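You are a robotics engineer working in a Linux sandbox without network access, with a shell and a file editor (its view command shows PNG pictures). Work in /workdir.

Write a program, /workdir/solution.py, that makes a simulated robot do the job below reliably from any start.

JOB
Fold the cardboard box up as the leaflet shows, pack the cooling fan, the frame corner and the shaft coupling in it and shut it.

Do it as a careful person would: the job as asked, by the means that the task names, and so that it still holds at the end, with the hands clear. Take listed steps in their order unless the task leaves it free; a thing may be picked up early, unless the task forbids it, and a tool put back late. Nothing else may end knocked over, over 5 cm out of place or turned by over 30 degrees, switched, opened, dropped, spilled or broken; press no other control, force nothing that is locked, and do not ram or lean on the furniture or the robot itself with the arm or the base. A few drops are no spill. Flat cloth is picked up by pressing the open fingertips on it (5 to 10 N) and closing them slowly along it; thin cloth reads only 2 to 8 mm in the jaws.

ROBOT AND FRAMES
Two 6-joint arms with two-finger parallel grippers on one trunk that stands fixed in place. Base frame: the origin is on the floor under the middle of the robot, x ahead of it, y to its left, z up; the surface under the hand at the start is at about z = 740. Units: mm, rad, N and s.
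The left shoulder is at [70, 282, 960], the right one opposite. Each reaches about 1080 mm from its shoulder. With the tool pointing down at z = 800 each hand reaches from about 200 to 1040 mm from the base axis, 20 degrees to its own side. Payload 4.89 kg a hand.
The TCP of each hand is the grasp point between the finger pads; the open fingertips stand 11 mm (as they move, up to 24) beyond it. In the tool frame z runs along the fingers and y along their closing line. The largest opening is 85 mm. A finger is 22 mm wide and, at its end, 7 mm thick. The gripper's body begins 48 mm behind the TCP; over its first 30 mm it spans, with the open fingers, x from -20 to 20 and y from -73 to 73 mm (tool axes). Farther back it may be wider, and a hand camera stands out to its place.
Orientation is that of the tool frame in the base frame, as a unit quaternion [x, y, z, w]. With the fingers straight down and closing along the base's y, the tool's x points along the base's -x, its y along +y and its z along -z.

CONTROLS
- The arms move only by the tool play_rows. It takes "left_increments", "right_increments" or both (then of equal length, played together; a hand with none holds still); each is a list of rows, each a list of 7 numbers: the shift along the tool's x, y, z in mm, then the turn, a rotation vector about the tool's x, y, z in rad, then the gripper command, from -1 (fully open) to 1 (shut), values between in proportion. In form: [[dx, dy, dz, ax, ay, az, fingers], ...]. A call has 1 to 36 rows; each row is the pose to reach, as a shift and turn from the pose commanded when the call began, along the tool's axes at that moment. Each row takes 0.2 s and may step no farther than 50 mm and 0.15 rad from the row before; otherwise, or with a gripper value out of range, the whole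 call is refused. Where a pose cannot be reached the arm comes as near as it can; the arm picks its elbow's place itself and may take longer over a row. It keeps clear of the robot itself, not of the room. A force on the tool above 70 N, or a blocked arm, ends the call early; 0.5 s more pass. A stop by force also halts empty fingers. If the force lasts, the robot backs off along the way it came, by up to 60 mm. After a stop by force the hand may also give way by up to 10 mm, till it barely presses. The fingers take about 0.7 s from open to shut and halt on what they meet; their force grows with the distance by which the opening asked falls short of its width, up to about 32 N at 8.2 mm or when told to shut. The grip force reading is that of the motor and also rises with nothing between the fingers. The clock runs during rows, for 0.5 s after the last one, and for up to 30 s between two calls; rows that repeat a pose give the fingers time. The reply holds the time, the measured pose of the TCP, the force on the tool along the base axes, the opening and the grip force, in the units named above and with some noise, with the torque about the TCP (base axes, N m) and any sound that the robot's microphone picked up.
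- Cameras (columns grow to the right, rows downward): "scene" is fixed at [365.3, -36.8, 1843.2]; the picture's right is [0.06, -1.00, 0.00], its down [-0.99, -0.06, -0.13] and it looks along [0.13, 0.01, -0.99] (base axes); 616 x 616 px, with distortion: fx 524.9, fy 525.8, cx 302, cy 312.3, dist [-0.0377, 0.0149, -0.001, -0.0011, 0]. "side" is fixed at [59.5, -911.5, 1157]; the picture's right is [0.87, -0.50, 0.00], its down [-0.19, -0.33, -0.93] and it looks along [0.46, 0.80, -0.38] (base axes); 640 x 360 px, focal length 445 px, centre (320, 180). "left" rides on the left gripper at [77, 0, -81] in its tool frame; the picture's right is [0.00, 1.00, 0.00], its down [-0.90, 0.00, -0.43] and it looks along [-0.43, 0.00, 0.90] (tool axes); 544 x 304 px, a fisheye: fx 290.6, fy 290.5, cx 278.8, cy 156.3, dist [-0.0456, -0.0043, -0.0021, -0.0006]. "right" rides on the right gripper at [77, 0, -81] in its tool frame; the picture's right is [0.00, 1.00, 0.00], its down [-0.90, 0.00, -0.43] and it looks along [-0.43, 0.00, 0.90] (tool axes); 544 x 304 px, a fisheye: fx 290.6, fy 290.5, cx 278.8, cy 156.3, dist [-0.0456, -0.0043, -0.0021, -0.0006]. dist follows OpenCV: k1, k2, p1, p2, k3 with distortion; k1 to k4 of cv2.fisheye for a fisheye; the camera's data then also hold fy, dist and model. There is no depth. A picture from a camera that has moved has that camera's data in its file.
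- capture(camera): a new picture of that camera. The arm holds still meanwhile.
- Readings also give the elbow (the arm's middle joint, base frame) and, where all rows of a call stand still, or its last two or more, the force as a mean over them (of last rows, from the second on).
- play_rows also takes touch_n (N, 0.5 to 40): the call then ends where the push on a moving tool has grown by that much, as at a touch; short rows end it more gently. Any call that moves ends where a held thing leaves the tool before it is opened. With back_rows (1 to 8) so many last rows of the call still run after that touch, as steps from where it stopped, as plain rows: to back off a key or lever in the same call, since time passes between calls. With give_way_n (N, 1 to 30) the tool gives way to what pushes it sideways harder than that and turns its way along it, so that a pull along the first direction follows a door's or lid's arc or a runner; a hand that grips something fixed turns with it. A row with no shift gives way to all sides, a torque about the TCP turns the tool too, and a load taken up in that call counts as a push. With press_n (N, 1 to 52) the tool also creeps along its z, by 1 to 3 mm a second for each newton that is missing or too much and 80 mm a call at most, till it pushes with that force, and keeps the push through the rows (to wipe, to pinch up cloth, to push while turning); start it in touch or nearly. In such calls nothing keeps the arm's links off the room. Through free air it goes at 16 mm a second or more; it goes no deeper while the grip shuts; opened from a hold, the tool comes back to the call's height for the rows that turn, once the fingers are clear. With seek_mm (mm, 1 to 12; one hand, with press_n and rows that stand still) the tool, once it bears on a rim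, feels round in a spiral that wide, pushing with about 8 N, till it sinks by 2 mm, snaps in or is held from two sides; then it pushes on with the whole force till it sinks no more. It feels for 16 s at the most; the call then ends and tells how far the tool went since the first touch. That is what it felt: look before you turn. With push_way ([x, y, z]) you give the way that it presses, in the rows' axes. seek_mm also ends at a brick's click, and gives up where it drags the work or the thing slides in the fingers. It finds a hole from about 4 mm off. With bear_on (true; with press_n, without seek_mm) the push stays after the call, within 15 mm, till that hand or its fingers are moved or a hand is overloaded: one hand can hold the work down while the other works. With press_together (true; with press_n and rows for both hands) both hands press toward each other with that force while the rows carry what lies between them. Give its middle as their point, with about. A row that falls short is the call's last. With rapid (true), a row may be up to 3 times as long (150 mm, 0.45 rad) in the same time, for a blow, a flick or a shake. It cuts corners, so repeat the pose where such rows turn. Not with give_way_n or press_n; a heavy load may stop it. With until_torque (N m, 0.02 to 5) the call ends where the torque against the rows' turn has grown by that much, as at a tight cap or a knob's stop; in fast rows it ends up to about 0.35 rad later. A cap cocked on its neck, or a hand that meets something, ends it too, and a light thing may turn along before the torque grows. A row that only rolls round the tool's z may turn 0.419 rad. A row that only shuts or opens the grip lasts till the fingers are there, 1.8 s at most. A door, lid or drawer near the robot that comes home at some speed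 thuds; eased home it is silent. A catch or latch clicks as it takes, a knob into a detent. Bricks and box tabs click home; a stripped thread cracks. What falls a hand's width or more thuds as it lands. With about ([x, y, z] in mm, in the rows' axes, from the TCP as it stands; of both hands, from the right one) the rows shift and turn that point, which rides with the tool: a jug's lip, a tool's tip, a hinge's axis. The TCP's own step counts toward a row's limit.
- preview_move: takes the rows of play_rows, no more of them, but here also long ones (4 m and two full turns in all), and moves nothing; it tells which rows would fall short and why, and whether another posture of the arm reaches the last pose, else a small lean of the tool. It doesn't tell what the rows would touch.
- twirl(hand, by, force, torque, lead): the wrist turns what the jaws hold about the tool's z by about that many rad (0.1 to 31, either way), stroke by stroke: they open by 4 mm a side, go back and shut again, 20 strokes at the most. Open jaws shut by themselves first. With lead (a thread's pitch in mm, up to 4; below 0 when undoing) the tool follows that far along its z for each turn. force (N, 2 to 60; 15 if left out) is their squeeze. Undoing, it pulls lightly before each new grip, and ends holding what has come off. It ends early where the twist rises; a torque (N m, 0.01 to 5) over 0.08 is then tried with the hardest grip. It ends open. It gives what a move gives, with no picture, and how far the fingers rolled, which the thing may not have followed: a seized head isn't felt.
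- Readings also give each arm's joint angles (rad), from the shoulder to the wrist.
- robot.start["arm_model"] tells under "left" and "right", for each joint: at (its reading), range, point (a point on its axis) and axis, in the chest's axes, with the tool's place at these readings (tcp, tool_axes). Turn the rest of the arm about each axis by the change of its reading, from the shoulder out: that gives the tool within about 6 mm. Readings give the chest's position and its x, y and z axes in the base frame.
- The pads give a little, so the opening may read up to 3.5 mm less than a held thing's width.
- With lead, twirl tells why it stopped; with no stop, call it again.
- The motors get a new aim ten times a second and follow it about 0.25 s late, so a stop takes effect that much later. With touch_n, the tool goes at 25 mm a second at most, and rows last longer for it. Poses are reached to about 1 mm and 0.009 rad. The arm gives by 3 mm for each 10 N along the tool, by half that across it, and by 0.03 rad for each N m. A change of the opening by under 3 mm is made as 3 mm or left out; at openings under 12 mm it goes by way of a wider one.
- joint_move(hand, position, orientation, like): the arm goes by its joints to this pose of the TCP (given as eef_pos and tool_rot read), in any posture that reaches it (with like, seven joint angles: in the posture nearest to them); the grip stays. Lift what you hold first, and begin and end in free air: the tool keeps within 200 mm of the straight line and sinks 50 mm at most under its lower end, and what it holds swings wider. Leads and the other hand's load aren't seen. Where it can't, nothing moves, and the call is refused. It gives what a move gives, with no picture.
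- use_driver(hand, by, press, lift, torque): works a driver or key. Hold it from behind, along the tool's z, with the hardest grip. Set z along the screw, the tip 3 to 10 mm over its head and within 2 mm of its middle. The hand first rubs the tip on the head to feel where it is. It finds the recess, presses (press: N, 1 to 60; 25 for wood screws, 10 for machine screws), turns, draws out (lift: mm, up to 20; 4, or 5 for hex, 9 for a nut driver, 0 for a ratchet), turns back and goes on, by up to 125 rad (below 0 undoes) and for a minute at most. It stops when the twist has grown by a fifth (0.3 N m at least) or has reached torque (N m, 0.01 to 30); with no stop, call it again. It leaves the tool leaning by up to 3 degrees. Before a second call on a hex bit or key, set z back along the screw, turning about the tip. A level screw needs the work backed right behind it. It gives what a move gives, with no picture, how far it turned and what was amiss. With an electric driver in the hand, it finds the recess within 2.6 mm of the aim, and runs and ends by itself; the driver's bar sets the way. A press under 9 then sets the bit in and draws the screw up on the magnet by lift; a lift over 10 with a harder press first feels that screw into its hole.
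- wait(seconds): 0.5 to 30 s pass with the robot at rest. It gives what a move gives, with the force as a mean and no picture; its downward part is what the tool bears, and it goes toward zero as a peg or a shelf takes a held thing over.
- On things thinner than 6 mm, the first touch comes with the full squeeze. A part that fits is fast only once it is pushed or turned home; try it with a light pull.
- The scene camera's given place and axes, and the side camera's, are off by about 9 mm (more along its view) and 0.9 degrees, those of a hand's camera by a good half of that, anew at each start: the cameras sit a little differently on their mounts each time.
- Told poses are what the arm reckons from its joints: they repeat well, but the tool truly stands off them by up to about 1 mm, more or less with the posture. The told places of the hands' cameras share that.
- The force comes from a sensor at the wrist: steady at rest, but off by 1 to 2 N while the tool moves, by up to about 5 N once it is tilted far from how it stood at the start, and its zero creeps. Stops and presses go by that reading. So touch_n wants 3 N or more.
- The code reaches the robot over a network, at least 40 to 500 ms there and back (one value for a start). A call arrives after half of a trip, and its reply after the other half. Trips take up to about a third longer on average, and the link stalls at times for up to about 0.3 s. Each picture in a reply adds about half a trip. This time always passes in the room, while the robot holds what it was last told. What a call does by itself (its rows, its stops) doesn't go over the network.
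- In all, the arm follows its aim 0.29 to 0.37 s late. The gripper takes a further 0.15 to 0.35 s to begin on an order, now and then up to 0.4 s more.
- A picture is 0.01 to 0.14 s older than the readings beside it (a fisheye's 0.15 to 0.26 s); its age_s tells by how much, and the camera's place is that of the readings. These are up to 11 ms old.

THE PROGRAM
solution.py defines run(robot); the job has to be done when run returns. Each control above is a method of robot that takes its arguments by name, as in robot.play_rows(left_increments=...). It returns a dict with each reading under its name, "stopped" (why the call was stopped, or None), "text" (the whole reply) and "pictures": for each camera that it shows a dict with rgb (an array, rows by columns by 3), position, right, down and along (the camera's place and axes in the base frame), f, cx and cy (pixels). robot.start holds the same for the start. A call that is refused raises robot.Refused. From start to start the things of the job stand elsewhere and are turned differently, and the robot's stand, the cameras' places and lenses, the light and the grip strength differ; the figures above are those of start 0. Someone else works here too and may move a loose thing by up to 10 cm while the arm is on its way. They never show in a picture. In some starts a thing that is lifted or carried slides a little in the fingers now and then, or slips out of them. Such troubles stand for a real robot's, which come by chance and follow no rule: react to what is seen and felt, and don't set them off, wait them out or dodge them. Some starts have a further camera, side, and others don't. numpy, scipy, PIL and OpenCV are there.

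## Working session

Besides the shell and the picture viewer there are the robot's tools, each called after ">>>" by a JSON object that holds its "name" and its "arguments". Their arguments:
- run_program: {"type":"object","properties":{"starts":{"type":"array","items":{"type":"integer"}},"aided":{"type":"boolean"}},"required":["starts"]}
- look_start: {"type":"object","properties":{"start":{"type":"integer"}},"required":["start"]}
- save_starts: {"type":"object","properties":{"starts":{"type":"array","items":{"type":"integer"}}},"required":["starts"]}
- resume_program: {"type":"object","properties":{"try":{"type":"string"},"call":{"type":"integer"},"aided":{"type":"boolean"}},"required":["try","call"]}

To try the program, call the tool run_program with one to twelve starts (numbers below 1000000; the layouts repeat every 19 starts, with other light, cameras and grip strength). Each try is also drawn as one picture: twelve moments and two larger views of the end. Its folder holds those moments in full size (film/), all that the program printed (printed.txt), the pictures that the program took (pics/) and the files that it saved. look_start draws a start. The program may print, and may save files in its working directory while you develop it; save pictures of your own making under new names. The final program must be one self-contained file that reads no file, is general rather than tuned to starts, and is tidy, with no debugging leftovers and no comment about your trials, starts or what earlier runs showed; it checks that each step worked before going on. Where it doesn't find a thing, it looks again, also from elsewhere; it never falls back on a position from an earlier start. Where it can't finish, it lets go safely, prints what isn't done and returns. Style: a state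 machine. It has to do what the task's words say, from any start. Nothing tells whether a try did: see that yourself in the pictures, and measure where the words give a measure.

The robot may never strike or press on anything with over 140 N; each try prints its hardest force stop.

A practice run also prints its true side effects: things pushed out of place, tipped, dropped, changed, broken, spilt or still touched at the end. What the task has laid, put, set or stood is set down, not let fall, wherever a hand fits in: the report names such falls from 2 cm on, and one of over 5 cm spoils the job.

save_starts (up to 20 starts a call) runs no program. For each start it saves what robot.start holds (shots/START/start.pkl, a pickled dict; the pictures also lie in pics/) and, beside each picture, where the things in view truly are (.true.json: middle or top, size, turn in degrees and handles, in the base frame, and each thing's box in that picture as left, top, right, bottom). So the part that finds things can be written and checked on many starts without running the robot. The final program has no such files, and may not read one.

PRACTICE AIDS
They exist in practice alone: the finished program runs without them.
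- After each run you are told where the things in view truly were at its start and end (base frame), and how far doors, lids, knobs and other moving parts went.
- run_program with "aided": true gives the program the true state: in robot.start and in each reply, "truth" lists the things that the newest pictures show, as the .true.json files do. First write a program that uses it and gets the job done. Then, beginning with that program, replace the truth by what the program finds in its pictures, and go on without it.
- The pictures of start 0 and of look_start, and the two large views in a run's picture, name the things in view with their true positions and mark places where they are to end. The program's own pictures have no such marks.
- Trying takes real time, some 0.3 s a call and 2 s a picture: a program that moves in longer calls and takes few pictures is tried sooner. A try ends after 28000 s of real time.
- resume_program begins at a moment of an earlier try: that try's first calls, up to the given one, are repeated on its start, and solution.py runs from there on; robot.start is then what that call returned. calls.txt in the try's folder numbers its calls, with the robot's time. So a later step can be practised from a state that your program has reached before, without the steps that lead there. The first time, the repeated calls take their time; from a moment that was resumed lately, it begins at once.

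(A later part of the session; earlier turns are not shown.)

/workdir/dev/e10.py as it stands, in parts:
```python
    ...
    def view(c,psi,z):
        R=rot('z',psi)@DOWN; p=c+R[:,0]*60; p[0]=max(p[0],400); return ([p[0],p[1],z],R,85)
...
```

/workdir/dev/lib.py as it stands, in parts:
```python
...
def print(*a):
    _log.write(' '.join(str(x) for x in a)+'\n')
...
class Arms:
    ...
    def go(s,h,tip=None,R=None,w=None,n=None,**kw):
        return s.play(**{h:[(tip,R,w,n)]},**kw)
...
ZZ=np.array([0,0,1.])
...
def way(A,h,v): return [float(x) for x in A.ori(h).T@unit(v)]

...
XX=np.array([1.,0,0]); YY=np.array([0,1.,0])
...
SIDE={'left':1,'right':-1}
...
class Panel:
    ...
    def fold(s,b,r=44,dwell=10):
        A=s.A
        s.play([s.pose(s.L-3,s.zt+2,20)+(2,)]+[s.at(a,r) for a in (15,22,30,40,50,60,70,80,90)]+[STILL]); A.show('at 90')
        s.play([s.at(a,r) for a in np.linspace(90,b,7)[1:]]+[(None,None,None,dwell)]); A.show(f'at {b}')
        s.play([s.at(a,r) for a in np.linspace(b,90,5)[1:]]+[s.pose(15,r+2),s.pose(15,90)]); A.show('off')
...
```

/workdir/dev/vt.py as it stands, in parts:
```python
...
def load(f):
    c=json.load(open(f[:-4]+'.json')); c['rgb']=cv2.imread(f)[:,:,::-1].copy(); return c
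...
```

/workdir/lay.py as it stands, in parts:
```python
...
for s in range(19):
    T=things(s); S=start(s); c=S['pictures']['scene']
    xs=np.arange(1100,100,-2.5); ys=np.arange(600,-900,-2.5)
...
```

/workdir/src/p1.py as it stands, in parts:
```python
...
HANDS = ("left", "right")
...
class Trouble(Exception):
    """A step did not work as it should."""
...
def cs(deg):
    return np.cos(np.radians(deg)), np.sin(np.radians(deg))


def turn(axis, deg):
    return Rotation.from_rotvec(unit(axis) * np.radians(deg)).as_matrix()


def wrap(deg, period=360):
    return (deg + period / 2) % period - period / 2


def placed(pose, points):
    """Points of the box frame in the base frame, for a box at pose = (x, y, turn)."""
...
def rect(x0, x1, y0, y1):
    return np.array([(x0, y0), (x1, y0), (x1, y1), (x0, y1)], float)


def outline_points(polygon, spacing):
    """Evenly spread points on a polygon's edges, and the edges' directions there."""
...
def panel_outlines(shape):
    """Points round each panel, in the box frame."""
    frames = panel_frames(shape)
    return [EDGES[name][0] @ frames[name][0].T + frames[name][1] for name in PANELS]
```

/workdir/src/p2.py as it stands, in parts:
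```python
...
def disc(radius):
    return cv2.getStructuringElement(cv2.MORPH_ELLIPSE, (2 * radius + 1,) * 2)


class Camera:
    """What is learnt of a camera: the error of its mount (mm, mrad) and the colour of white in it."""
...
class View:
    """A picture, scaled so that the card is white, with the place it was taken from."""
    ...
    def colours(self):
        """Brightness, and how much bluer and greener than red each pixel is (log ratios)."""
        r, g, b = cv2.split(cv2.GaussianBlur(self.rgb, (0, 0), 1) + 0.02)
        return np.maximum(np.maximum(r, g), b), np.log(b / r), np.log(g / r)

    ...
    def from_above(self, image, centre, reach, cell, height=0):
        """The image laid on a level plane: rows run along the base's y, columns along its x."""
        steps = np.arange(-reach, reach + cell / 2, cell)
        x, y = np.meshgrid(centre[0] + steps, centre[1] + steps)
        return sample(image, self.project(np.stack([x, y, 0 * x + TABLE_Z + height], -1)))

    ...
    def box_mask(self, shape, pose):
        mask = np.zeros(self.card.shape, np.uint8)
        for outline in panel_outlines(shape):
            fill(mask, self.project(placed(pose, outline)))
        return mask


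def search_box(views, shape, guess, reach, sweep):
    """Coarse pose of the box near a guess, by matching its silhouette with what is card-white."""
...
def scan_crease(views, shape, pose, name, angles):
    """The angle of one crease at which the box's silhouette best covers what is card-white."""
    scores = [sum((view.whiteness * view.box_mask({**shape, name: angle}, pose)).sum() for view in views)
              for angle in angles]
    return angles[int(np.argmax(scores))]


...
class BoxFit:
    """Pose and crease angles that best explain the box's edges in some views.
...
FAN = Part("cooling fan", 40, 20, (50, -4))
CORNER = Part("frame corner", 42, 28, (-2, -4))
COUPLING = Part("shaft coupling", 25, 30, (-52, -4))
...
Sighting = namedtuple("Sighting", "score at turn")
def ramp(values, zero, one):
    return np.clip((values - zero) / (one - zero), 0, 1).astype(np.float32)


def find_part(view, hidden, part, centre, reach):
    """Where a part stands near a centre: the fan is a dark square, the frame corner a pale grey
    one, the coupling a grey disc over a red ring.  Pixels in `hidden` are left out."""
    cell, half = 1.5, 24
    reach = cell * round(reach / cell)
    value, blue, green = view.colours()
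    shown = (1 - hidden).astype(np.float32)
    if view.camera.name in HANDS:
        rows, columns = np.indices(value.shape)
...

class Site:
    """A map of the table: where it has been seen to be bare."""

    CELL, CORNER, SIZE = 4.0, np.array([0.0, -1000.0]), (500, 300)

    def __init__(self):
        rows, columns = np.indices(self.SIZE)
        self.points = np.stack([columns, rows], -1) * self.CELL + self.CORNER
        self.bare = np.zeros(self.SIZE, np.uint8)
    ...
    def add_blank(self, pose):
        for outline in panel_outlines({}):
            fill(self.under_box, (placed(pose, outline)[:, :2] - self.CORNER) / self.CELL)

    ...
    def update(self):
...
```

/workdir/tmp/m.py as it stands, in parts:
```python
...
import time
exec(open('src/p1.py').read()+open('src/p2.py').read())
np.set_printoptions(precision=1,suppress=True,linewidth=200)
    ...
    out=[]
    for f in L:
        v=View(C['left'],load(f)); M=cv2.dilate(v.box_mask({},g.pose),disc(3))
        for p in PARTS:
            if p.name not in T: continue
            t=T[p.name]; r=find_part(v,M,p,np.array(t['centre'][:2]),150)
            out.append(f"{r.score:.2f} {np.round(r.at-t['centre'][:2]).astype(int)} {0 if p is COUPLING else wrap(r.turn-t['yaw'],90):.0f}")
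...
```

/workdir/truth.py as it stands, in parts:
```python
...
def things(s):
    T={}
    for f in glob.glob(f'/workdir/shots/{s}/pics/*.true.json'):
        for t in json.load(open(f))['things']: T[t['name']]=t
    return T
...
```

View /workdir/tmp/a.png

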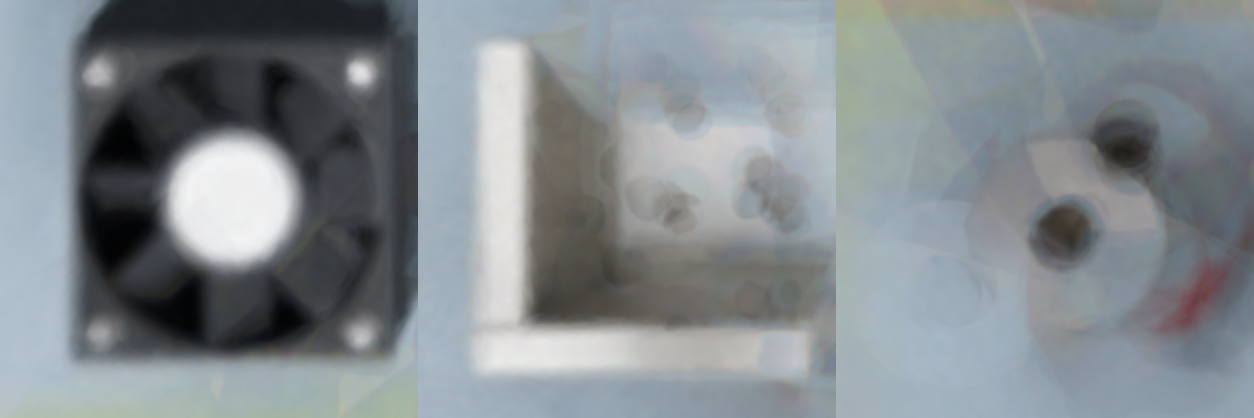

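```bash
cd /workdir; python3 - <<'E'
s=open('src/p2.py').read()
a=s.index('def find_part'); b=s.index('class Site')
s=s[:a]+'''class PartFinder:
    """Scores each spot of the table round a centre for how much it looks like one of the parts."""

    CELL, HALF, STAND = 1.5, 24, 7

    def __init__(self, view, hidden, centre, reach):
        self.view, self.centre = view, np.asarray(centre[:2], float)
        self.reach = self.CELL * round(reach / self.CELL)
        self.shown = (1 - hidden).astype(np.float32)
        if view.camera.name in HANDS:
            rows, columns = np.indices(hidden.shape)
            self.shown *= (rows < 205) | ((abs(columns - view.data["cx"]) < 75) & (rows < 285))
        value, blue, green = view.colours()
        wood = min(np.percentile(blue, 35), -0.3)
        self.light = np.clip(np.log(value / np.median(value)), -1.1, 0.4).astype(np.float32)
        self.grey = ramp(blue, 0.72 * wood, 0.5 * wood) * ramp(blue, 0.11, 0.05) * ramp(green, 0.25, 0.15)
        self.red = ramp(green - blue / 2, -0.08, -0.2)
        self.x, self.y = np.meshgrid(*[np.arange(-self.HALF, self.HALF + 1) * self.CELL] * 2)
        self.radius = np.hypot(self.x, self.y)

    def plan(self, feature, *heights):
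        """A feature from above, as far as it shows at all of these heights."""
        reach = self.reach + self.HALF * self.CELL
        return np.min([self.view.from_above(feature * self.shown, self.centre, reach, self.CELL, self.STAND + z)
                       for z in heights], 0)

    @staticmethod
    def mean(plan, region):
        return cv2.matchTemplate(plan, (region / region.sum()).astype(np.float32), cv2.TM_CCORR)

    def squares(self):
        for angle in range(-45, 45, 3):
            c, s = cs(angle)
            yield angle, abs(c * self.x + s * self.y), abs(c * self.y - s * self.x)

    def fan(self):
        """A pale hub among black blades, in a dark square frame with four bright screws."""
        light = self.plan(self.light, FAN.height)
        hub = self.mean(light, self.radius < 7) - self.mean(light, abs(self.radius - 14) < 4)
        for angle, a, b in self.squares():
            screws, edge = np.hypot(a - 16.3, b - 16.3), np.maximum(a, b) - FAN.size / 2
            frame = self.mean(light, (edge < -0.5) & (self.radius > 19) & (screws > 3))
            outside = self.mean(light, (edge > 0.7) & (edge < 4))
            yield angle, 0.45 * hub + 0.2 * (self.mean(light, screws < 1.8) + outside - 2 * frame).clip(None, 1.5)

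    def corner(self):
        """A pale grey square."""
        around = (self.plan(self.grey, 3, 14) + self.plan(self.grey, 3, 14, CORNER.height)) / 2
        body = around * (1 - self.plan(ramp(self.light, -0.6, -0.9), 20))
        for angle, a, b in self.squares():
            edge = np.maximum(a, b) - CORNER.size / 2
            inside = ramp(edge, self.CELL / 2, -self.CELL / 2)
            yield angle, self.mean(body, inside) - self.mean(around, (1 - inside) * (edge < 6))

    def coupling(self):
        """A grey disc with a dark bore, over a red ring."""
        light, grey = self.plan(self.light, COUPLING.height), self.plan(self.grey, COUPLING.height)
        red = self.plan(self.red, COUPLING.height / 2)
        bore = self.mean(light, abs(self.radius - 8.5) < 2.5) - self.mean(light, self.radius < 3.3)
        top = self.mean(grey, self.radius < 12.5) - self.mean(grey, abs(self.radius - 15.5) < 2.5)
        ringed = ramp(self.mean(red, self.radius < 18), 0, 0.05)
        band = ramp(self.mean(red, np.exp(-(self.radius / 9) ** 2)), 0, 0.4)
        yield 0, ringed * (0.5 * bore.clip(0, 1) + 0.4 * top.clip(0, 1)) + 0.3 * band

    def find(self, part):
        best = Sighting(-np.inf, self.centre, 0)
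        for angle, scores in {FAN: self.fan, CORNER: self.corner, COUPLING: self.coupling}[part]():
            _, score, _, at = cv2.minMaxLoc(scores)
            if score > best.score:
                best = Sighting(score, self.centre + np.array(at) * self.CELL - self.reach, angle)
        return best


'''+s[b:]
open('src/p2.py','w').write(s)
s=open('tmp/m.py').read()
s=s.replace("r=find_part(v,M,p,np.array(t['centre'][:2]),150)","r=PartFinder(v,M,t['centre'],150).find(p)")
s=s.replace("    for f in L:\n        v=View(C['left'],load(f))","    for f in L+[f'runs/025_start{s}/pics/002_scene.png']:\n        v=View(C['scene' if 'scene' in f else 'left'],load(f))")
open('tmp/m.py','w').write(s)
E
time python3 tmp/m.py | sed 's/  */ /g' | cut -d']' -f2-
```

```text
 0.07 [ -39 -150] 7 0.22 [ -6 -82] -27 0.81 [ 2 -2] 0 || 0.56 [ 0 -2] 43 0.69 [-2 2] 3 0.88 [2 0] 0 || 0.48 [0 0] 4 0.57 [-2 0] 0 0.89 [0 0] 0 || 0.67 [3 3] 43 0.79 [3 4] -3 0.00 [-150 -150] 0 ||
 0.61 [-2 2] 2 0.67 [-2 2] 1 0.84 [-2 2] 0 || 0.63 [-2 2] 2 0.69 [-2 2] 1 0.68 [-2 0] 0 || 0.34 [-16 9] -13 0.19 [-63 70] -29 0.82 [-2 2] 0 || 0.59 [-9 0] 2 0.85 [-6 2] 1 0.00 [-150 -150] 0 ||
 0.54 [-2 -2] -36 0.66 [0 0] 2 0.77 [0 0] 0 || 0.64 [0 0] -3 0.69 [0 0] -1 0.21 [-2 0] 0 || 0.72 [0 0] -3 0.28 [-81 34] 38 0.10 [0 0] 0 || 0.64 [-2 15] -36 0.74 [-2 15] -1 0.25 [-3 15] 0 ||
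 0.66 [-2 2] -2 0.74 [-2 0] 3 0.78 [-2 2] 0 || 0.60 [-2 2] -2 0.71 [-2 2] 0 0.78 [-2 2] 0 || 0.28 [0 9] 16 0.19 [-46 76] -18 0.78 [-2 2] 0 || 0.52 [-4 6] -2 0.79 [-3 8] 0 0.00 [-150 -150] 0 ||
 0.35 [ -6 -10] 9 0.02 [-39 6] 8 0.00 [-150 -150] 0 || 0.70 [-2 2] 0 0.72 [-2 0] 2 0.71 [-2 0] 0 || 0.72 [-2 2] 0 0.26 [-6 -3] 14 0.64 [-3 -2] 0 || 0.57 [ 9 -21] -3 0.78 [ 12 -22] 2 0.00 [-150 -150] 0 ||
 0.66 [2 0] -3 0.76 [4 0] 2 0.81 [6 2] 0 || 0.47 [0 0] -3 0.70 [3 0] -1 0.77 [4 2] 0 || 0.30 [-32 81] 6 0.34 [3 2] -1 0.80 [4 2] 0 || 0.63 [ 9 -9] -3 0.85 [10 -8] 2 0.02 [-138 106] 0 ||
 0.68 [0 2] 1 0.74 [0 0] 0 0.75 [0 0] 0 || 0.71 [0 2] 1 0.70 [0 0] 0 0.84 [0 0] 0 || 0.74 [-2 3] 40 0.22 [ 0 -3] -9 0.60 [ 0 -2] 0 || 0.58 [4 0] 40 0.76 [ 6 -2] 3 0.01 [ 4 -2] 0 ||
 0.49 [-4 0] 1 0.77 [-4 0] 0 0.78 [-3 2] 0 || 0.73 [-3 0] 1 0.74 [-4 2] 0 0.84 [-3 2] 0 || 0.48 [-3 0] 1 0.44 [-6 -2] 9 0.89 [-3 2] 0 || 0.65 [-4 -4] -2 0.81 [-4 -4] 0 0.00 [-150 -150] 0 ||
 0.60 [2 2] 1 0.74 [3 2] -3 0.78 [2 2] 0 || 0.65 [2 2] 1 0.69 [3 3] 0 0.17 [-2 -3] 0 || 0.51 [2 2] 1 0.31 [2 2] 0 0.36 [2 2] 0 || 0.63 [-20 22] 43 0.75 [-16 24] -3 0.07 [-18 24] 0 ||
 0.65 [-2 0] 0 0.75 [-2 0] -1 0.73 [-2 0] 0 || 0.70 [-2 0] 0 0.71 [-2 0] 2 0.57 [ 0 -2] 0 || 0.71 [0 0] 0 0.44 [ 4 -4] 2 0.22 [-24 -4] 0 || 0.64 [-15 -14] 0 0.79 [-15 -15] -1 0.04 [-15 -14] 0 ||
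real	0m9.492s
user	0m12.156s
sys	0m0.113s
```

```bash
cd /workdir; python3 - <<'E'
s=open('src/p2.py').read()
a=s.index("        for angle, a, b in self.squares():\n            screws"); b=s.index("    def corner(self)")
s=s[:a]+'''        spots = cv2.morphologyEx(light, cv2.MORPH_TOPHAT, disc(3))
        for angle, a, b in self.squares():
            yield angle, 0.6 * hub + 0.5 * self.mean(spots, np.hypot(a - 16.3, b - 16.3) < 2)

'''+s[b:]
s=s.replace("ringed = ramp(self.mean(red, self.radius < 18), 0, 0.05)","ringed = 0.45 + 0.55 * ramp(self.mean(red, self.radius < 18), 0, 0.05)")
open('src/p2.py','w').write(s)
E
python3 tmp/m.py | sed 's/  */ /g' | cut -d']' -f2-
```

```text
 0.07 [ -33 -148] 43 0.22 [ -6 -82] -27 0.81 [ 2 -2] 0 || 0.68 [ 2 -2] -2 0.69 [-2 2] 3 0.88 [2 0] 0 || 0.53 [0 0] -2 0.57 [-2 0] 0 0.89 [0 0] 0 || 0.73 [3 3] 1 0.79 [3 4] -3 0.24 [4 3] 0 ||
 0.73 [-2 2] 2 0.67 [-2 2] 1 0.84 [-2 2] 0 || 0.80 [0 2] 2 0.69 [-2 2] 1 0.68 [-2 0] 0 || 0.42 [-20 9] 38 0.19 [-63 70] -29 0.82 [-2 2] 0 || 0.71 [-9 0] -1 0.85 [-6 2] 1 0.32 [-8 2] 0 ||
 0.63 [0 0] 3 0.66 [0 0] 2 0.77 [0 0] 0 || 0.73 [0 0] 3 0.69 [0 0] -1 0.30 [-2 0] 0 || 0.82 [0 0] -3 0.28 [-81 34] 38 0.44 [0 0] 0 || 0.71 [-2 15] 3 0.74 [-2 15] -1 0.42 [-3 15] 0 ||
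 0.80 [-2 2] 1 0.74 [-2 0] 3 0.78 [-2 2] 0 || 0.75 [-2 2] 1 0.71 [-2 2] 0 0.78 [-2 2] 0 || 0.36 [0 8] 13 0.19 [-46 76] -18 0.78 [-2 2] 0 || 0.62 [-4 8] 1 0.79 [-3 8] 0 0.28 [-3 8] 0 ||
 0.36 [ -6 -10] -18 0.02 [-39 6] 8 0.21 [ -64 -138] 0 || 0.91 [-2 2] 0 0.72 [-2 0] 2 0.71 [-2 0] 0 || 1.07 [-2 0] 0 0.26 [-6 -3] 14 0.64 [-3 -2] 0 || 0.69 [ 10 -21] 0 0.78 [ 12 -22] 2 0.25 [ 10 -22] 0 ||
 0.88 [3 0] 0 0.76 [4 0] 2 0.81 [6 2] 0 || 0.66 [2 0] 0 0.70 [3 0] -1 0.80 [4 2] 0 || 0.42 [2 0] -3 0.34 [3 2] -1 0.80 [4 2] 0 || 0.80 [ 9 -9] 0 0.85 [10 -8] 2 0.33 [ 9 -8] 0 ||
 0.91 [0 2] 1 0.74 [0 0] 0 0.75 [0 0] 0 || 1.07 [0 2] 1 0.70 [0 0] 0 0.84 [0 0] 0 || 1.17 [0 2] 1 0.22 [ 0 -3] -9 0.60 [ 0 -2] 0 || 0.73 [6 0] 1 0.76 [ 6 -2] 3 0.24 [ 4 -2] 0 ||
 0.62 [-4 0] 1 0.77 [-4 0] 0 0.78 [-3 2] 0 || 1.04 [-3 0] 1 0.74 [-4 2] 0 0.84 [-3 2] 0 || 0.64 [-3 -2] 1 0.44 [-6 -2] 9 0.89 [-3 2] 0 || 0.85 [-4 -4] 1 0.81 [-4 -4] 0 0.32 [-4 -6] 0 ||
 0.74 [2 2] 1 0.74 [3 2] -3 0.78 [2 2] 0 || 0.75 [2 2] 1 0.69 [3 3] 0 0.24 [-2 -3] 0 || 0.60 [2 2] 1 0.31 [2 2] 0 0.57 [2 2] 0 || 0.75 [-18 24] 1 0.75 [-16 24] -3 0.34 [-18 24] 0 ||
 0.82 [-2 0] 0 0.75 [-2 0] -1 0.73 [-2 0] 0 || 0.93 [0 0] 0 0.71 [-2 0] 2 0.57 [ 0 -2] 0 || 1.09 [ 0 -2] 0 0.44 [ 4 -4] 2 0.24 [-26 -4] 0 || 0.82 [-15 -14] 0 0.79 [-15 -15] -1 0.32 [-15 -14] 0 ||
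```

```bash
cd /workdir; cat > src/p3.py <<'E'
# ---------------------------------------------------------------------------------------------
# Moving the arms

# A waypoint in the box frame: the middle between the fingertips, the tool's axes, the opening and
# the least number of rows to get there.  What is left out stays as it is.
To = namedtuple("To", "tip axes width rows", defaults=(None, None, None, 1))
REST = To(rows=3)
DOWN = np.diag([-1.0, 1.0, -1.0])
CROSS = {"left": turn(ZZ, -90) @ DOWN, "right": turn(ZZ, 90) @ DOWN}


def lean(way, deg):
    """The turn that tilts a tool so that its body moves towards a level way."""
    return turn(np.cross(ZZ, way), deg)


def slowly(waypoint, rows):
    return waypoint._replace(rows=rows)


def finger_length(width):
    """How far the fingertips stand beyond the TCP: they swing on links as they close."""
    link, spread = 57.4, 36.8
    return 11 + np.sqrt(link**2 - (spread - (85 - width) / 2) ** 2) - np.sqrt(link**2 - spread**2)


class Arms:
    """Plays fingertip paths that are given in a frame lying on the table."""

    def __init__(self, robot):
        self.robot, self.reading = robot, robot.start
        self.frame = np.zeros(3)
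        self.clicks = 0
        self.aims = {hand: (*self.measured(hand), float(np.clip(self.width(hand), 0, 85))) for hand in HANDS}
        chest, model = robot.start["chest position"], robot.start["arm_model"]
        self.bases = {hand: np.add(chest, model[hand]["point"][0])[:2] for hand in HANDS}

    def measured(self, hand):
        return (np.array(self.reading[hand + "_eef_pos"], float),
                Rotation.from_quat(self.reading[hand + "_tool_rot"]).as_matrix())

    def sync(self, hand):
        self.aims[hand] = (*self.measured(hand), self.aims[hand][2])

    def in_frame(self, position, axes, width):
        back = turn(ZZ, -self.frame[2])
        tip = position + axes[:, 2] * finger_length(width) - (*self.frame[:2], TABLE_Z)
        return To(back @ tip, back @ axes, width)

    def now(self, hand):
        return self.in_frame(*self.measured(hand), self.aims[hand][2])

    def width(self, hand):
        return self.reading[hand + "_width"]

    def force(self, hand):
        return turn(ZZ, -self.frame[2]) @ self.reading[hand + "_contact_force"]

    def poses(self, hand, path, step, angle_step=0.13):
        """The TCP's poses in the base frame, row by row."""
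        rows = []
        tip, axes, width, _ = self.in_frame(*self.aims[hand])
        for to in path:
            shift = np.zeros(3) if to.tip is None else np.subtract(to.tip, tip)
            swing = np.zeros(3) if to.axes is None else Rotation.from_matrix(axes.T @ to.axes).as_rotvec()
            opening = width if to.width is None else to.width
            n = int(max(to.rows, np.ceil(np.linalg.norm(shift) / step), np.ceil(np.linalg.norm(swing) / angle_step)))
            for k in np.arange(1, n + 1) / n:
                R = turn(ZZ, self.frame[2]) @ axes @ Rotation.from_rotvec(swing * k).as_matrix()
                reach = finger_length(width + (opening - width) * k)
                rows.append((placed(self.frame, tip + shift * k) - R[:, 2] * reach, R, opening))
            tip, axes, width = tip + shift, axes @ Rotation.from_rotvec(swing).as_matrix(), opening
        return rows

    def padded(self, paths, *steps):
        poses = {hand: self.poses(hand, path, *steps) for hand, path in paths.items()}
        n = max(map(len, poses.values()))
        return {hand: rows + rows[-1:] * (n - len(rows)) for hand, rows in poses.items()}, n

    def increments(self, poses, rows=slice(None)):
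        arguments = {}
        for hand in poses:
            start, axes, _ = self.aims[hand]
            arguments[hand + "_increments"] = [
                np.r_[axes.T @ (p - start), Rotation.from_matrix(axes.T @ R).as_rotvec(), 1 - w / 42.5].tolist()
                for p, R, w in poses[hand][rows]]
        return arguments

    def play(self, paths, step=33, exact=True, carrying=False, **options):
        """Plays {hand: path}.  Tells whether a touch ended it; any other stop is trouble."""
        poses, n = self.padded(paths, step)
        done = 0
        while done < n:
            self.reading = self.robot.play_rows(**self.increments(poses, slice(done, done + 36)), **options)
            text, stopped = self.reading["text"], self.reading["stopped"]
            self.clicks += sum(line.count("click") for line in text.splitlines() if line.startswith("heard"))
            row = re.search(r"stopped in row (\d+)", text)
            played = int(row[1]) if row else min(36, n - done)
            short = max(map(float, re.findall(r"short by ([\d.]+) mm", text)), default=None)
            for hand in poses:
                self.aims[hand] = poses[hand][done + played - 1]
                if stopped or short is not None or "press_n" in options:
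                    self.sync(hand)
            if exact and short is not None and short > 3:
                raise Trouble("a pose is out of reach")
            if stopped and "as much as was asked" in text:
                return True
            if stopped and (carrying or "held thing left" not in text):
                raise Trouble(stopped)
            done += max(played - 1, 1) if stopped else played
            if short is not None and done < n:
                raise Trouble("the way is out of reach")
        return False

    def move(self, hand, *path, **options):
        return self.play({hand: path}, **options)

    def travel(self, paths):
        """A quick move through free air, which ends at rest."""
        for hand in paths:
            self.sync(hand)
        self.play({hand: [*path, To(rows=2)] for hand, path in paths.items()}, step=42, exact=False)
        for hand in paths:
            self.sync(hand)

    def lower(self, hand, *path, **options):
        """A move that has to meet nothing."""
        if self.move(hand, *path, touch_n=5, **options):
            raise Trouble(f"something is in the way of the {hand} hand")

    def feel(self, hand, to, **options):
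        """Goes on gently till the hand touches; gives the pose there."""
        if not self.move(hand, to, touch_n=3.5, step=2, **options):
            raise Trouble(f"the {hand} hand felt nothing")
        return self.now(hand)

    def press(self, hand, force, path=(To(rows=6),), way=-ZZ, **options):
        self.sync(hand)
        push_way = (self.now(hand).axes.T @ way).tolist()
        self.move(hand, *path, press_n=force, push_way=push_way, **options)

    def grip(self, hand, low, high, what):
        self.move(hand, To(width=0), REST, To(rows=2))
        self.check_grip(hand, low, high, what)

    def check_grip(self, hand, low, high, what):
        if not low <= self.width(hand) <= high:
            raise Trouble(f"the {what} is not in the {hand} hand")

    def can_reach(self, frame, paths):
        """Asks the robot whether it could play these paths on a box lying at another place."""
        here, self.frame = self.frame, np.asarray(frame, float)
        arguments = self.increments(self.padded(paths, np.inf, np.inf)[0])
        self.frame = here
        try:
            return "fall short" not in self.robot.preview_move(**arguments)["text"]
        except self.robot.Refused:
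            return False


# ---------------------------------------------------------------------------------------------
# How each crease is worked

class Hold(namedtuple("Hold", "hand y tilt force")):
    """Shut fingertips pinning the card to the table, leaning away from the other hand."""

    def at(self, height):
        return To((0, self.y, height), lean(YY * SIDE[self.hand], self.tilt) @ DOWN, 0)


class Fold:
    """A flat panel that one finger's pad first lifts by its edge, and then bends past its aim."""

    WIDTH = 30

    def __init__(self, name, hand, axes, offset, lift, radius, bend, dwell, rest):
        _, self.way, self.crease, outline = PANELS[name]
        self.length = (outline @ self.way).max() - self.crease
        self.name, self.hand, self.axes, self.offset = name, hand, axes, offset
        self.lift, self.radius, self.bend, self.dwell, self.rest = lift, radius, bend, dwell, rest

    def pad(self, out, up, tilt=0, rows=1):
        """The outer finger's tip so far out from the crease and up from the table."""
        R = lean(self.way, tilt)
        tip = self.way * (self.crease + out) + self.offset + ZZ * up - R @ self.way * self.WIDTH / 2
        return To(tip, R @ self.axes, self.WIDTH, rows)

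    def pad_of(self, pose):
        across = pose.axes[:, 1]
        tip = pose.tip + across * np.sign(across @ self.way) * self.WIDTH / 2
        return tip @ self.way - self.crease, tip[2]

    def pushing(self, angle):
        """The pad behind the panel as that stands at an angle."""
        (c, s), length = cs(angle), self.length
        if angle > 90:
            return self.pad(self.radius * c + 1.5 * s, 1.5 + self.radius * s - 1.5 * c)
        inward = np.interp(angle, [30, 60, 90], [3, 6, 0])
        under = np.interp(angle, [30, 60, 90], [7, 11, length - self.radius])
        return self.pad((length - inward) * c + 1.5 * s, 1.5 + length * s - under,
                        np.interp(angle, [30, 90], [20, 0]))

    def key_poses(self):
        return [self.pad(self.length + 8, 100, 8), self.pad(self.length + 9, 2, 20),
                self.pushing(40), self.pushing(90), self.pushing(self.bend)]

    def probe(self):
        return (self.way * (self.crease + self.length + 10) + self.offset)[:2]


def ear_pose(sx, sy, angle, width=0, height=41):
    """Fingers astride the ear at the corner (sx, sy), as that stands at an angle."""
    c, s = cs(angle)
    return To((sx * (FLOOR_X - 45 * s), sy * (EAR_Y + 45 * c), height), turn(ZZ, sx * sy * (angle - 90)) @ DOWN, width)


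def ear_key_poses(sy):
    return [ear_pose(1, sy, -22, 45), ear_pose(1, sy, 70), ear_pose(1, sy, 158), ear_pose(1, sy, 90),
            ear_pose(-1, sy, 90), ear_pose(-1, sy, -22, 45), ear_pose(-1, sy, 70), ear_pose(-1, sy, 158)]


def peg_pose(y, z, tilt, width, rows=1):
    """Open fingers over the front wall, given by the tip of the inner one."""
    R = lean(YY, tilt)
    return To(np.array([0, y, z]) + R @ YY * width / 2, R @ DOWN, width, rows)


def on_lid(back, lid, along, inward):
    """(Y, z) of a point that is so far along the lid and off its inner face."""
    (cb, sb), (c, s) = cs(back), cs(back + lid)
    return (-FLOOR_Y - WALL * cb - along * c + inward * s, 1.5 + WALL * sb + along * s + inward * c)


def wing_pose(back, width=0, off=0):
    """The right hand on the far wing, by which it raises lid and back wall as one."""
    y, z = on_lid(back, 0, 85 + 0.7 * off, 18 + off)
    return To((89.5, y, z), turn(XX, -back) @ lean(-YY, 47) @ CROSS["left"], width)


def push_pose(back, lid, gap=0, along=60):
    """Shut fingertips of the right hand behind the lid."""
    tilt = np.interp(back + lid, [37, 65, 105, 180], [75, 60, 50, 25])
    y, z = on_lid(back, lid, along, -1.5 - gap - 7 * abs(cs(tilt + back + lid - 90)[0]))
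    return To((0, y, z), lean(-YY, tilt) @ DOWN, 0)


def cup_pose(lid, gap=0, rows=1):
    """The right hand with one fingertip behind the back wall and the other on the lid."""
    upper, lower = np.array(on_lid(90, lid, 55, -1.5 - gap)), np.array([-83.0 - gap, 38])
    dy, dz = upper - lower
    return To((0, *(upper + lower) / 2), lean(-YY, np.degrees(np.arctan2(dz, dy))) @ DOWN, np.hypot(dy, dz), rows)


def front_pose(y, z, rows=1):
    """The left hand's open fingers, side by side, with their inner edges at (Y, z)."""
    c, s = cs(28)
    return To((0, y + 11 * c, z - 11 * s), lean(YY, 28) @ CROSS["left"], 60, rows)


def flap_pose(lid, flap, gap=0, rows=1):
    """The left hand's fingers behind the lid's flap."""
    (c, s), out, off = cs(flap), np.interp(lid, [63, 77], [28, 22]), 1.5 + gap
    return front_pose(*on_lid(90, lid, LID + out * c + off * s, out * s - off * c), rows)


FAR_SIDE = Fold("far side", "right", CROSS["right"], -20 * YY, 32, 44, 165, 10, (78, 100))
NEAR_SIDE = Fold("near side", "left", CROSS["left"], 20 * YY, 32, 44, 165, 10, (78, 100))
INNER_WALL = Fold("inner", "left", DOWN, 0 * XX, 42, 44, 90, 0, None)
FAR_WING = Fold("far wing", "right", CROSS["right"], -232 * YY, 36, 38, 176, 10, (88, 112))
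NEAR_WING = Fold("near wing", "right", CROSS["right"], -232 * YY, 36, 38, 176, 10, (88, 112))
FLAP = Fold("flap", "right", DOWN, 35 * XX, 35, 37, 105, 2, (40, 80))
FRONT_GRIP = To((-48, EAR_Y, 35), lean(-XX, 12) @ DOWN, 40)


class State(Enum):
    SURVEY = auto()
    FAR_SIDE = auto()
    NEAR_SIDE = auto()
    BACK_EARS = auto()
    FRONT_EARS = auto()
    FRONT_WALL = auto()
    INNER_WALL = auto()
    FAR_WING = auto()
    NEAR_WING = auto()
    FLAP = auto()
    BACK_WALL = auto()
    PACK = auto()
    SHUT = auto()
    DONE = auto()


# What a step needs of the box's place (bare zones, table under probes, poses within reach), how
# the box is held meanwhile, and the creases' angles after it.
Task = namedtuple("Task", "hold zones probes poses result")


def fold_task(fold, hold, zone, result):
    return Task(hold, [zone], [fold.probe()], {fold.hand: fold.key_poses()}, result)


ON_LID = Hold("left", -170, 42, 45)
FRONT_TASK = Task(Hold("right", -45, 35, 40), [rect(-35, 35, 130, 250)], [INNER_WALL.probe()],
                  {"left": [INNER_WALL.pad(64, 2, 20), peg_pose(120, 85, 20, 60), peg_pose(52, 18, 0, 32)]},
                  {"front": 47, "rim": 27, "inner": 6})
LID_ZONES = [rect(-100, 138, -300, -140), rect(-75, 75, -420, -300), rect(-60, 60, 80, 125)]
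SHUT_POSES = {"left": [front_pose(83.5, 48)] * 3 + [front_pose(125, 110), flap_pose(58, 55, 15), flap_pose(77, 109)],
              "right": [To((0, -340, 160), lean(-YY, 60) @ DOWN, 0), push_pose(37, 0, 25, 100),
                        push_pose(90, 15), cup_pose(42), cup_pose(58), cup_pose(77)]}
TASKS = {
    State.FAR_SIDE: fold_task(FAR_SIDE, Hold("left", 50, 35, 45), rect(140, 210, -75, 35),
                              {"far side": 85, "far front ear": -33, "far back ear": -33}),
    State.NEAR_SIDE: fold_task(NEAR_SIDE, Hold("right", -50, 35, 45), rect(-205, -140, -10, 50),
                               {"near side": 85, "near front ear": -33, "near back ear": -33}),
    State.BACK_EARS: Task(Hold("left", 50, 35, 20), [rect(-145, 145, -150, -60)], [],
                          {"right": ear_key_poses(-1)}, {"far back ear": 86, "near back ear": 86}),
    State.FRONT_EARS: Task(Hold("right", -45, 35, 20), [rect(-145, 145, 60, 150)], [],
                           {"left": ear_key_poses(1)}, {"far front ear": 86, "near front ear": 86}),
    State.FRONT_WALL: FRONT_TASK,
    State.INNER_WALL: FRONT_TASK._replace(result={"front": 90, "rim": 90, "inner": 90, "far side": 89, "near side": 89,
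                                                  "far front ear": 90, "near front ear": 90}),
    State.FAR_WING: fold_task(FAR_WING, ON_LID, rect(130, 198, -285, -180), {"far wing": 97}),
    State.NEAR_WING: fold_task(NEAR_WING, ON_LID, rect(-195, -130, -260, -205), {"near wing": 97}),
    State.FLAP: fold_task(FLAP, ON_LID, rect(10, 60, -390, -330), {"flap": 55}),
    State.BACK_WALL: Task(None, LID_ZONES, [], {"left": [FRONT_GRIP], "right": [
        wing_pose(0, 40, 50), wing_pose(0), wing_pose(45), wing_pose(92)]}, {"back": 40}),
    State.SHUT: Task(None, LID_ZONES, [], SHUT_POSES, {"back": 88, "lid": 91, "flap": 89}),
}


def key_poses(task):
    return {**task.poses, **({task.hold.hand: [task.hold.at(110), task.hold.at(5)]} if task.hold else {})}


E
cat > src/p4.py <<'E'
# ---------------------------------------------------------------------------------------------
# Where to lay the box for a step

class Planner:
    """Finds places for the box that leave room for the fingers and keep the wrists in reach."""

    WRIST, WANTED = 260, 8

    def __init__(self, arms, site):
        self.arms, self.site = arms, site

    def body_margin(self, shape, poses):
        outline = np.vstack(panel_outlines(shape))[::2, :2]
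        middle = np.array([(-60.0, 60), (-60, -60), (-50, -250)])
        return np.minimum(self.site.least(self.site.room, poses, outline) - 5,
                          self.site.least(self.site.footing, poses, middle))

    def work_margin(self, task, poses):
        site = self.site
        margins = [site.least(site.room, poses, outline_points(zone, 12)[0]) for zone in task.zones]
        margins += [site.least(site.footing, poses, probe[None]) - 12 for probe in task.probes]
        for hand, path in key_poses(task).items():
            for to in path:
                wrist = (to.tip - to.axes[:, 2] * self.WRIST)[:2]
                at = placed(np.transpose(poses), np.tile(wrist, (len(poses), 1)))
                margins.append(at[:, 0] - 170)
                margins += [np.linalg.norm(at - base, axis=1) - (270 if name == hand else 240)
                            for name, base in self.arms.bases.items()]
        return np.min(margins, 0)

    def will_do(self, state, pose, margin):
        task = TASKS[state]
        return self.work_margin(task, [pose])[0] >= margin and self.arms.can_reach(pose, key_poses(task))

    def best_place(self, state, shape, pose, margin):
        """The place that suits this step and as many of the next ones as may be, or None."""
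        turns = (-20, -10, 0, 10, 20) if shape else (pose[2],)
        grid = np.meshgrid(np.arange(320, 700, 10), pose[1] + np.arange(-200, 301, 10), turns)
        poses = np.stack(grid, -1).reshape(-1, 3)
        score = -0.1 * np.linalg.norm(poses[:, :2] - pose[:2], axis=1) - 3 * abs(poses[:, 2]) * bool(shape)
        later, least = dict(shape), None
        for step, task in TASKS.items():
            if step.value < state.value:
                continue
            room = np.minimum(self.body_margin(later, poses), self.work_margin(task, poses))
            later.update(task.result)
            if least is None:
                least, suits = room, room >= self.WANTED
                score += 200 * np.minimum(room, self.WANTED + margin)
            elif shape:
                suits &= room >= self.WANTED
                least = np.where(suits, np.minimum(least, room), least)
                score += 100 * suits
        score += 2 * np.minimum(least, 25)
        lowest = min(0, self.body_margin(shape, [pose])[0] - 3)
        refused = []
        for k in np.argsort(-score)[:1500]:
            if any(np.abs(poses[k] - other).max() < 15 for other in refused):
                continue
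            if self.body_margin(shape, np.linspace(pose, poses[k], 16)[1:]).min() < lowest:
                continue
            if self.arms.can_reach(poses[k], key_poses(TASKS[state])):
                return poses[k]
            refused.append(poses[k])
            if len(refused) >= 12:
                break
        return None


# ---------------------------------------------------------------------------------------------
# The job

class Job:
    """The state machine.  Each state does one step, checks it and names the next state."""

    ATTEMPTS, VIEW_HEIGHT, CARRY_HEIGHT = 5, 235, 74

    def __init__(self, robot):
        self.robot, self.arms = robot, Arms(robot)
        self.cameras = {name: Camera(name) for name in ("scene", *HANDS)}
        self.site = Site()
        self.planner = Planner(self.arms, self.site)
        self.state, self.failures = State.SURVEY, Counter()
        self.pose, self.shape = None, {}
        self.held, self.carried = None, None
        self.hints, self.packed = {}, []
        self.steps = {
            State.SURVEY: self.survey,
            State.FAR_SIDE: lambda: self.fold_panel(FAR_SIDE),
            State.NEAR_SIDE: lambda: self.fold_panel(NEAR_SIDE),
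            State.BACK_EARS: lambda: self.fold_ears("right", "back"),
            State.FRONT_EARS: lambda: self.fold_ears("left", "front"),
            State.FRONT_WALL: self.raise_front_wall,
            State.INNER_WALL: self.lock_inner_wall,
            State.FAR_WING: lambda: self.fold_panel(FAR_WING),
            State.NEAR_WING: lambda: self.fold_panel(NEAR_WING),
            State.FLAP: lambda: self.fold_panel(FLAP),
            State.BACK_WALL: self.raise_back_wall,
            State.PACK: self.pack_part,
            State.SHUT: self.shut_lid,
        }

    def run(self):
        while self.state is not State.DONE:
            try:
                self.state = self.steps[self.state]()
            except (Trouble, self.robot.Refused) as trouble:
                print(f"{self.state.name}: {trouble}")
                self.failures[self.state, len(self.packed)] += 1
                self.recover()
                if self.setbacks() >= self.ATTEMPTS:
                    left = [step.name for step in self.steps if step.value >= self.state.value]
                    print("Not done:", ", ".join(left))
                    return
        print("The box is folded, packed and shut.")

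    def next_state(self):
        return State(self.state.value + 1)

    def setbacks(self):
        return self.failures[self.state, len(self.packed)]

    def recover(self):
        """Lets go of everything, draws both hands back and finds the box again."""
        for action in (self.put_down, self.withdraw, self.look):
            try:
                if self.pose is not None:
                    action()
            except (Trouble, self.robot.Refused) as trouble:
                print(f"While letting go: {trouble}")

    def withdraw(self):
        self.held = None
        paths = {}
        for hand in HANDS:
            self.arms.sync(hand)
            tip, axes, width, _ = self.arms.now(hand)
            opening = min(85, self.arms.width(hand) + 16) if width == 0 and self.arms.width(hand) > 1.5 else width
            behind_lid = self.state is State.SHUT and hand == "right" and tip[2] < 150
            back = np.array([0, -330, 130]) if behind_lid else tip - axes[:, 2] * 20 + ZZ * 30
            paths[hand] = [To(width=opening), REST, To(back, rows=4), To((*back[:2], max(back[2], 130 + 110 * behind_lid)))]
        self.arms.play(paths, exact=False)

    # -- Looking ------------------------------------------------------------------------------

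    def capture(self, name):
        return View(self.cameras[name], self.robot.capture(camera=name)["pictures"][name])

    def set_pose(self, pose):
        self.pose = self.arms.frame = np.array(pose, float)

    def view_pose(self, hand, roll=0):
        """From where a hand's camera sees its half of the box."""
        on_lid_half = self.state.value >= State.FAR_WING.value
        y = {"left": (120, 90), "right": (-190, -255)}[hand][on_lid_half]
        axes = turn(ZZ, roll) @ DOWN
        tip = np.array([0, y, self.VIEW_HEIGHT + 45 * (self.shape.get("lid", 0) > 15)]) + axes[:, 0] * 40
        tip += turn(ZZ, -self.pose[2]) @ XX * max(0, 375 - placed(self.pose, tip)[0])
        return To(tip, axes, 85)

    def go_to_views(self, hands):
        paths = {}
        for hand in hands:
            here, there = self.arms.now(hand), self.view_pose(hand)
            if np.linalg.norm(here.tip - there.tip) > 25 or np.trace(here.axes.T @ there.axes) < 2.9:
                paths[hand] = [To((*here.tip[:2], max(here.tip[2], 110))), there]
        if paths:
            self.arms.travel(paths)

    def look(self, **creases):
        """Finds the box with the free hands' cameras.  The creases named are measured, each
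        within the angles given; the angles found are returned."""
        for attempt in range(4):
            hands = [hand for hand in HANDS if not (self.held and self.held.hand == hand)
                     and not (self.carried and hand == "left")]
            self.go_to_views(hands)
            views = [self.capture(hand) for hand in hands]
            fit = self.fit_box(views, self.pose, creases)
            if fit.quality < 0.75:
                guess = search_box(views, fit.shape, self.pose, 140, 30)
                fit = max(fit, self.fit_box(views, guess, creases), key=lambda f: f.quality)
            if fit.quality >= 0.6:
                far = np.linalg.norm(fit.pose[:2] - self.pose[:2]) > 45
                self.set_pose(fit.pose)
                self.shape.update({name: fit.shape[name] for name in creases})
                if not far:
                    return views
            elif self.held:
                self.release()
            elif attempt:
                self.set_pose(search_box([self.capture("scene")], self.shape, self.pose, 200, 45))
        raise Trouble("the box can't be made out")

    def fit_box(self, views, pose, creases):
        shape = dict(self.shape)
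        for name, (low, high) in creases.items():
            shape[name] = scan_crease(views, shape, pose, name, range(low, high + 1, 5))
        return BoxFit(views, shape, pose)

    def survey(self):
        """Finds the flat blank, calibrates the hands' cameras on it and maps the table."""
        arms = self.arms
        self.pose, arms.frame = None, np.zeros(3)
        back = 90 * bool(self.setbacks())
        tips = {hand: arms.now(hand).tip for hand in HANDS}
        arms.travel({hand: [To((*tip[:2], max(tip[2], 300)), width=85), To((max(tip[0] - back, 380), tip[1], 310))]
                     for hand, tip in tips.items()})
        scene = self.capture("scene")
        self.set_pose(search_box([scene], {}, np.array([480, -100, 0.0]), 400, 180))
        if abs(self.pose[2]) > 70:
            self.pose = None
            raise Trouble("no blank is seen lying with its front to the left")
        views = []
        for roll in (55, -55, 0):
            poses = {hand: self.view_pose(hand, roll * SIDE[hand]) for hand in HANDS}
            arms.travel({hand: [to._replace(tip=to.tip + ZZ * 60 * (not views)), to] for hand, to in poses.items()})
            views += [self.capture(hand) for hand in HANDS]
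        cameras = [self.cameras[hand] for hand in HANDS]
        for camera in cameras:
            camera.fix = np.zeros(6)
        fit = BoxFit(views, {}, search_box(views[-2:], {}, self.pose, 140, 15), cameras, (14, 8, 4, 3))
        if min(BoxFit([view], {}, fit.pose, spans=()).quality for view in views) < 0.7:
            raise Trouble("the views of the blank disagree")
        self.set_pose(fit.pose)
        for view in views:
            view.camera.tint = view.white
            self.site.add(view)
        self.site.add_blank(self.pose)
        self.site.update()
        self.note_hints([scene, *views[::2]], placed(self.pose, (80, 330)), 330)
        return self.next_state()

    # -- Holding and shifting the box -----------------------------------------------------------

    def release(self):
        if self.held:
            hand, self.held = self.held.hand, None
            self.arms.sync(hand)
            tip = self.arms.now(hand).tip
            self.arms.travel({hand: [To(tip + ZZ * 25, rows=2), To((*tip[:2], 110))]})

    def prepare(self):
        """Lays the box where the state's step can be done, pins it there and looks once more."""
        task, arms = TASKS[self.state], self.arms
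        self.make_room()
        hold = task.hold
        if hold is None:
            self.release()
            self.look()
        elif not self.held or self.held[:3] != hold[:3]:
            self.release()
            worker = next(hand for hand in HANDS if hand != hold.hand)
            self.go_to_views([worker])
            tip = arms.now(hold.hand).tip
            arms.travel({hold.hand: [To((*tip[:2], max(tip[2], 110))), hold.at(120), hold.at(72)]})
            arms.lower(hold.hand, hold.at(16))
            if not -1 < arms.feel(hold.hand, hold.at(-6)).tip[2] < 12:
                raise Trouble("the holding hand is not on the card")
            arms.press(hold.hand, hold.force, bear_on=True)
            self.held = hold
            self.look()
            if not self.held or np.linalg.norm(arms.now(hold.hand).tip[:2] - (0, hold.y)) > 14:
                raise Trouble("the box has been moved")
        elif self.held != hold:
            arms.press(hold.hand, hold.force, bear_on=True)
            self.held = hold
            self.look()
        return task

    def make_room(self):
        margin = 6 * self.setbacks()
        turned = self.shape and abs(self.pose[2]) > 22
        if not turned and self.planner.will_do(self.state, self.pose, margin):
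            return
        self.release()
        for _ in range(3):
            self.look()
            place = self.planner.best_place(self.state, self.shape, self.pose, margin)
            if place is None:
                raise Trouble("there is no room for this step")
            if np.abs(place - self.pose).max() < 4:
                return
            (self.carry_box if self.shape else self.drag_blank)(place)
            self.look()
            if np.abs(place - self.pose).max() < 4 or self.planner.will_do(self.state, self.pose, 0):
                return

    def slide_path(self, to, place):
        """The path of a hand that keeps a pose on the box while that slides to a place."""
        back = turn(ZZ, -self.pose[2])
        return [To(back @ (placed(pose, to.tip) - (*self.pose[:2], TABLE_Z)), turn(ZZ, pose[2] - self.pose[2]) @ to.axes)
                for pose in np.linspace(self.pose, place, 13)[1:]]

    def drag_blank(self, place):
        """Slides the flat blank under the open fingertips, which creep a little on the card."""
        arms = self.arms
        arms.travel({"right": [To((0, -45, 110), DOWN, 85), To((0, -45, 45))]})
        arms.lower("right", To((0, -45, 12)))
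        arms.feel("right", To((0, -45, -6)))
        arms.press("right", 15)
        arms.press("right", 15, self.slide_path(arms.now("right"), place + 0.15 * (place - self.pose)))
        self.set_pose(place)

    def grip_wall(self, hand, to, thickness):
        self.arms.travel({hand: [to._replace(tip=to.tip + ZZ * 85), to._replace(tip=to.tip + ZZ * 33)]})
        self.arms.lower(hand, to)
        self.arms.grip(hand, thickness - 2.5, thickness + 4, "wall")

    def carry_box(self, place):
        """Slides the box over the table by one of its walls."""
        arms = self.arms
        if self.shape.get("inner", 0) > 80:
            hand, other, grip, thickness = "left", "right", To(np.array([0, EAR_Y, 35]), DOWN, 40), 10
        else:
            hand, other, grip, thickness = "right", "left", To(np.array([98, 0, 37]), CROSS["right"], 40), 4
        aside = self.view_pose(other)
        aside = aside._replace(tip=aside.tip + YY * 70 * SIDE[other])
        arms.travel({other: [aside]})
        self.grip_wall(hand, grip, thickness)
        arms.play({hand: [*self.slide_path(grip, place), REST], other: self.slide_path(aside, place)}, exact=False)
        self.set_pose(place)
        arms.move(hand, To(width=35), REST, To((*grip.tip[:2], 110)))

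    # -- Folding --------------------------------------------------------------------------------

    def get_under(self, fold, lifted, force=16, radius=None):
        """Brings the pad under a panel's edge.  A panel that lies flat is first lifted by the
        friction of the pad pressed against that edge, so that its crease keeps a gap open."""
        arms, hand, length = self.arms, fold.hand, fold.length
        arms.travel({hand: [fold.pad(length + 7, 110, 8), fold.pad(length + 7, 48, 8)]})
        arms.lower(hand, fold.pad(length + 7, 8, 8))
        table = fold.pad_of(arms.feel(hand, fold.pad(length + 7, -7, 8)))[1]
        if not lifted:
            arms.press(hand, force, [fold.pad(length + 4, table, 8), REST], way=-fold.way)
            out, up = fold.pad_of(arms.now(hand))
            if abs(out + 0.17 * force - length) > 6 or arms.force(hand) @ fold.way < 0.4 * force:
                raise Trouble(f"the edge of the {fold.name} panel is not felt")
            give = 0.33 * force
            r = (radius or length) - give
            arms.move(hand, *[fold.pad(out - r + r * cs(a)[0], up + r * cs(a)[1], 8)
                              for a in np.linspace(0, fold.lift, 7)[1:]])
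            out, up = fold.pad_of(arms.now(hand))
            arms.move(hand, fold.pad(out + give + 6, up, 8), fold.pad(length + 8, 0.6 * up, 14))
        arms.move(hand, fold.pad(length + 8, table + 6, 20), fold.pad(length + 8, table + 2.5, 20), REST,
                  fold.pad(length - 3, table + 2, 20, rows=2))

    def fold_panel(self, fold):
        task = self.prepare()
        self.get_under(fold, self.shape.get(fold.name, 0) > 12)
        up = [fold.pushing(a) for a in (15, 22, 30, 40, 50, 60, 70, 80, 90)]
        over = [fold.pushing(a) for a in np.linspace(90, fold.bend, 7)[1:]]
        back = [fold.pushing(a) for a in np.linspace(fold.bend, 90, 5)[1:]]
        self.arms.move(fold.hand, *up, REST, *over, To(rows=fold.dwell), *back,
                       fold.pad(15, fold.radius + 2), fold.pad(15, 90))
        before, self.shape = self.shape, {**self.shape, **task.result}
        try:
            self.look(**{fold.name: (0, 120)})
        except Trouble:
            self.shape = before
            raise
        angle = self.shape[fold.name]
        if not fold.rest[0] <= angle <= fold.rest[1]:
            self.shape = before if angle < 12 else {**(self.shape if angle > 60 else before), fold.name: angle}
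            raise Trouble(f"the {fold.name} panel stands at {angle:.0f} degrees")
        return self.next_state()

    def fold_ears(self, hand, end):
        """Takes each ear by its faces and bends it well past square, as it springs back."""
        arms, sy = self.arms, SIDE[hand]
        self.prepare()
        for side, sx in (("far", 1), ("near", -1)):
            name = f"{side} {end} ear"
            if self.shape[name] > 75:
                continue
            start = max(self.shape[name], -22)
            arms.travel({hand: [ear_pose(sx, sy, start, 45, 100), ear_pose(sx, sy, start, 45, 68)]})
            arms.lower(hand, ear_pose(sx, sy, start, 45))
            arms.grip(hand, 1.2, 7, name)
            arms.move(hand, *[ear_pose(sx, sy, a) for a in np.linspace(start, 158, 26)[1:]], To(rows=5))
            arms.check_grip(hand, 1.2, 7, name)
            self.shape[name] = TASKS[self.state].result[name]
            arms.move(hand, *[ear_pose(sx, sy, a) for a in np.linspace(158, 90, 11)[1:]],
                      To(width=25), REST, slowly(ear_pose(sx, sy, 90, 25, 95), 2))
        self.look()
        return self.next_state()

    def raise_front_wall(self):
        """Lifts the front wall by the inner wall that hangs on it, and leads that over the ears."""
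        task = self.prepare()
        self.get_under(INNER_WALL, False, force=13, radius=64)

        def at(y, z, tilt=0):
            return INNER_WALL.pad(y - INNER_WALL.crease, z, tilt)

        self.arms.move("left", at(194, 11, 20), at(191, 22, 20), at(184, 35, 20), REST, at(170, 50, 20),
                       at(151, 69, 14), at(130, 85, 7), at(107, 95), at(82, 98), REST,
                       at(62, 94), at(48, 82), at(42, 68), To(rows=5),
                       at(48, 82), at(62, 94), at(82, 102), at(105, 108), at(120, 125), To((0, 110, 170)))
        self.shape.update(task.result)
        self.look(front=(0, 90))
        if self.shape["front"] < 25:
            self.shape.update(front=0, rim=0, inner=0)
            raise Trouble("the front wall has not come up")
        return self.next_state()

    def lock_inner_wall(self):
        """Rolls the inner wall over the ears, pinches it to the front wall and presses its tabs home."""
        arms, hand = self.arms, "left"
        task = self.prepare()
        if self.shape["inner"] < 80:
            arms.clicks = 0
            arms.travel({hand: [peg_pose(150, 140, 20, 60)]})
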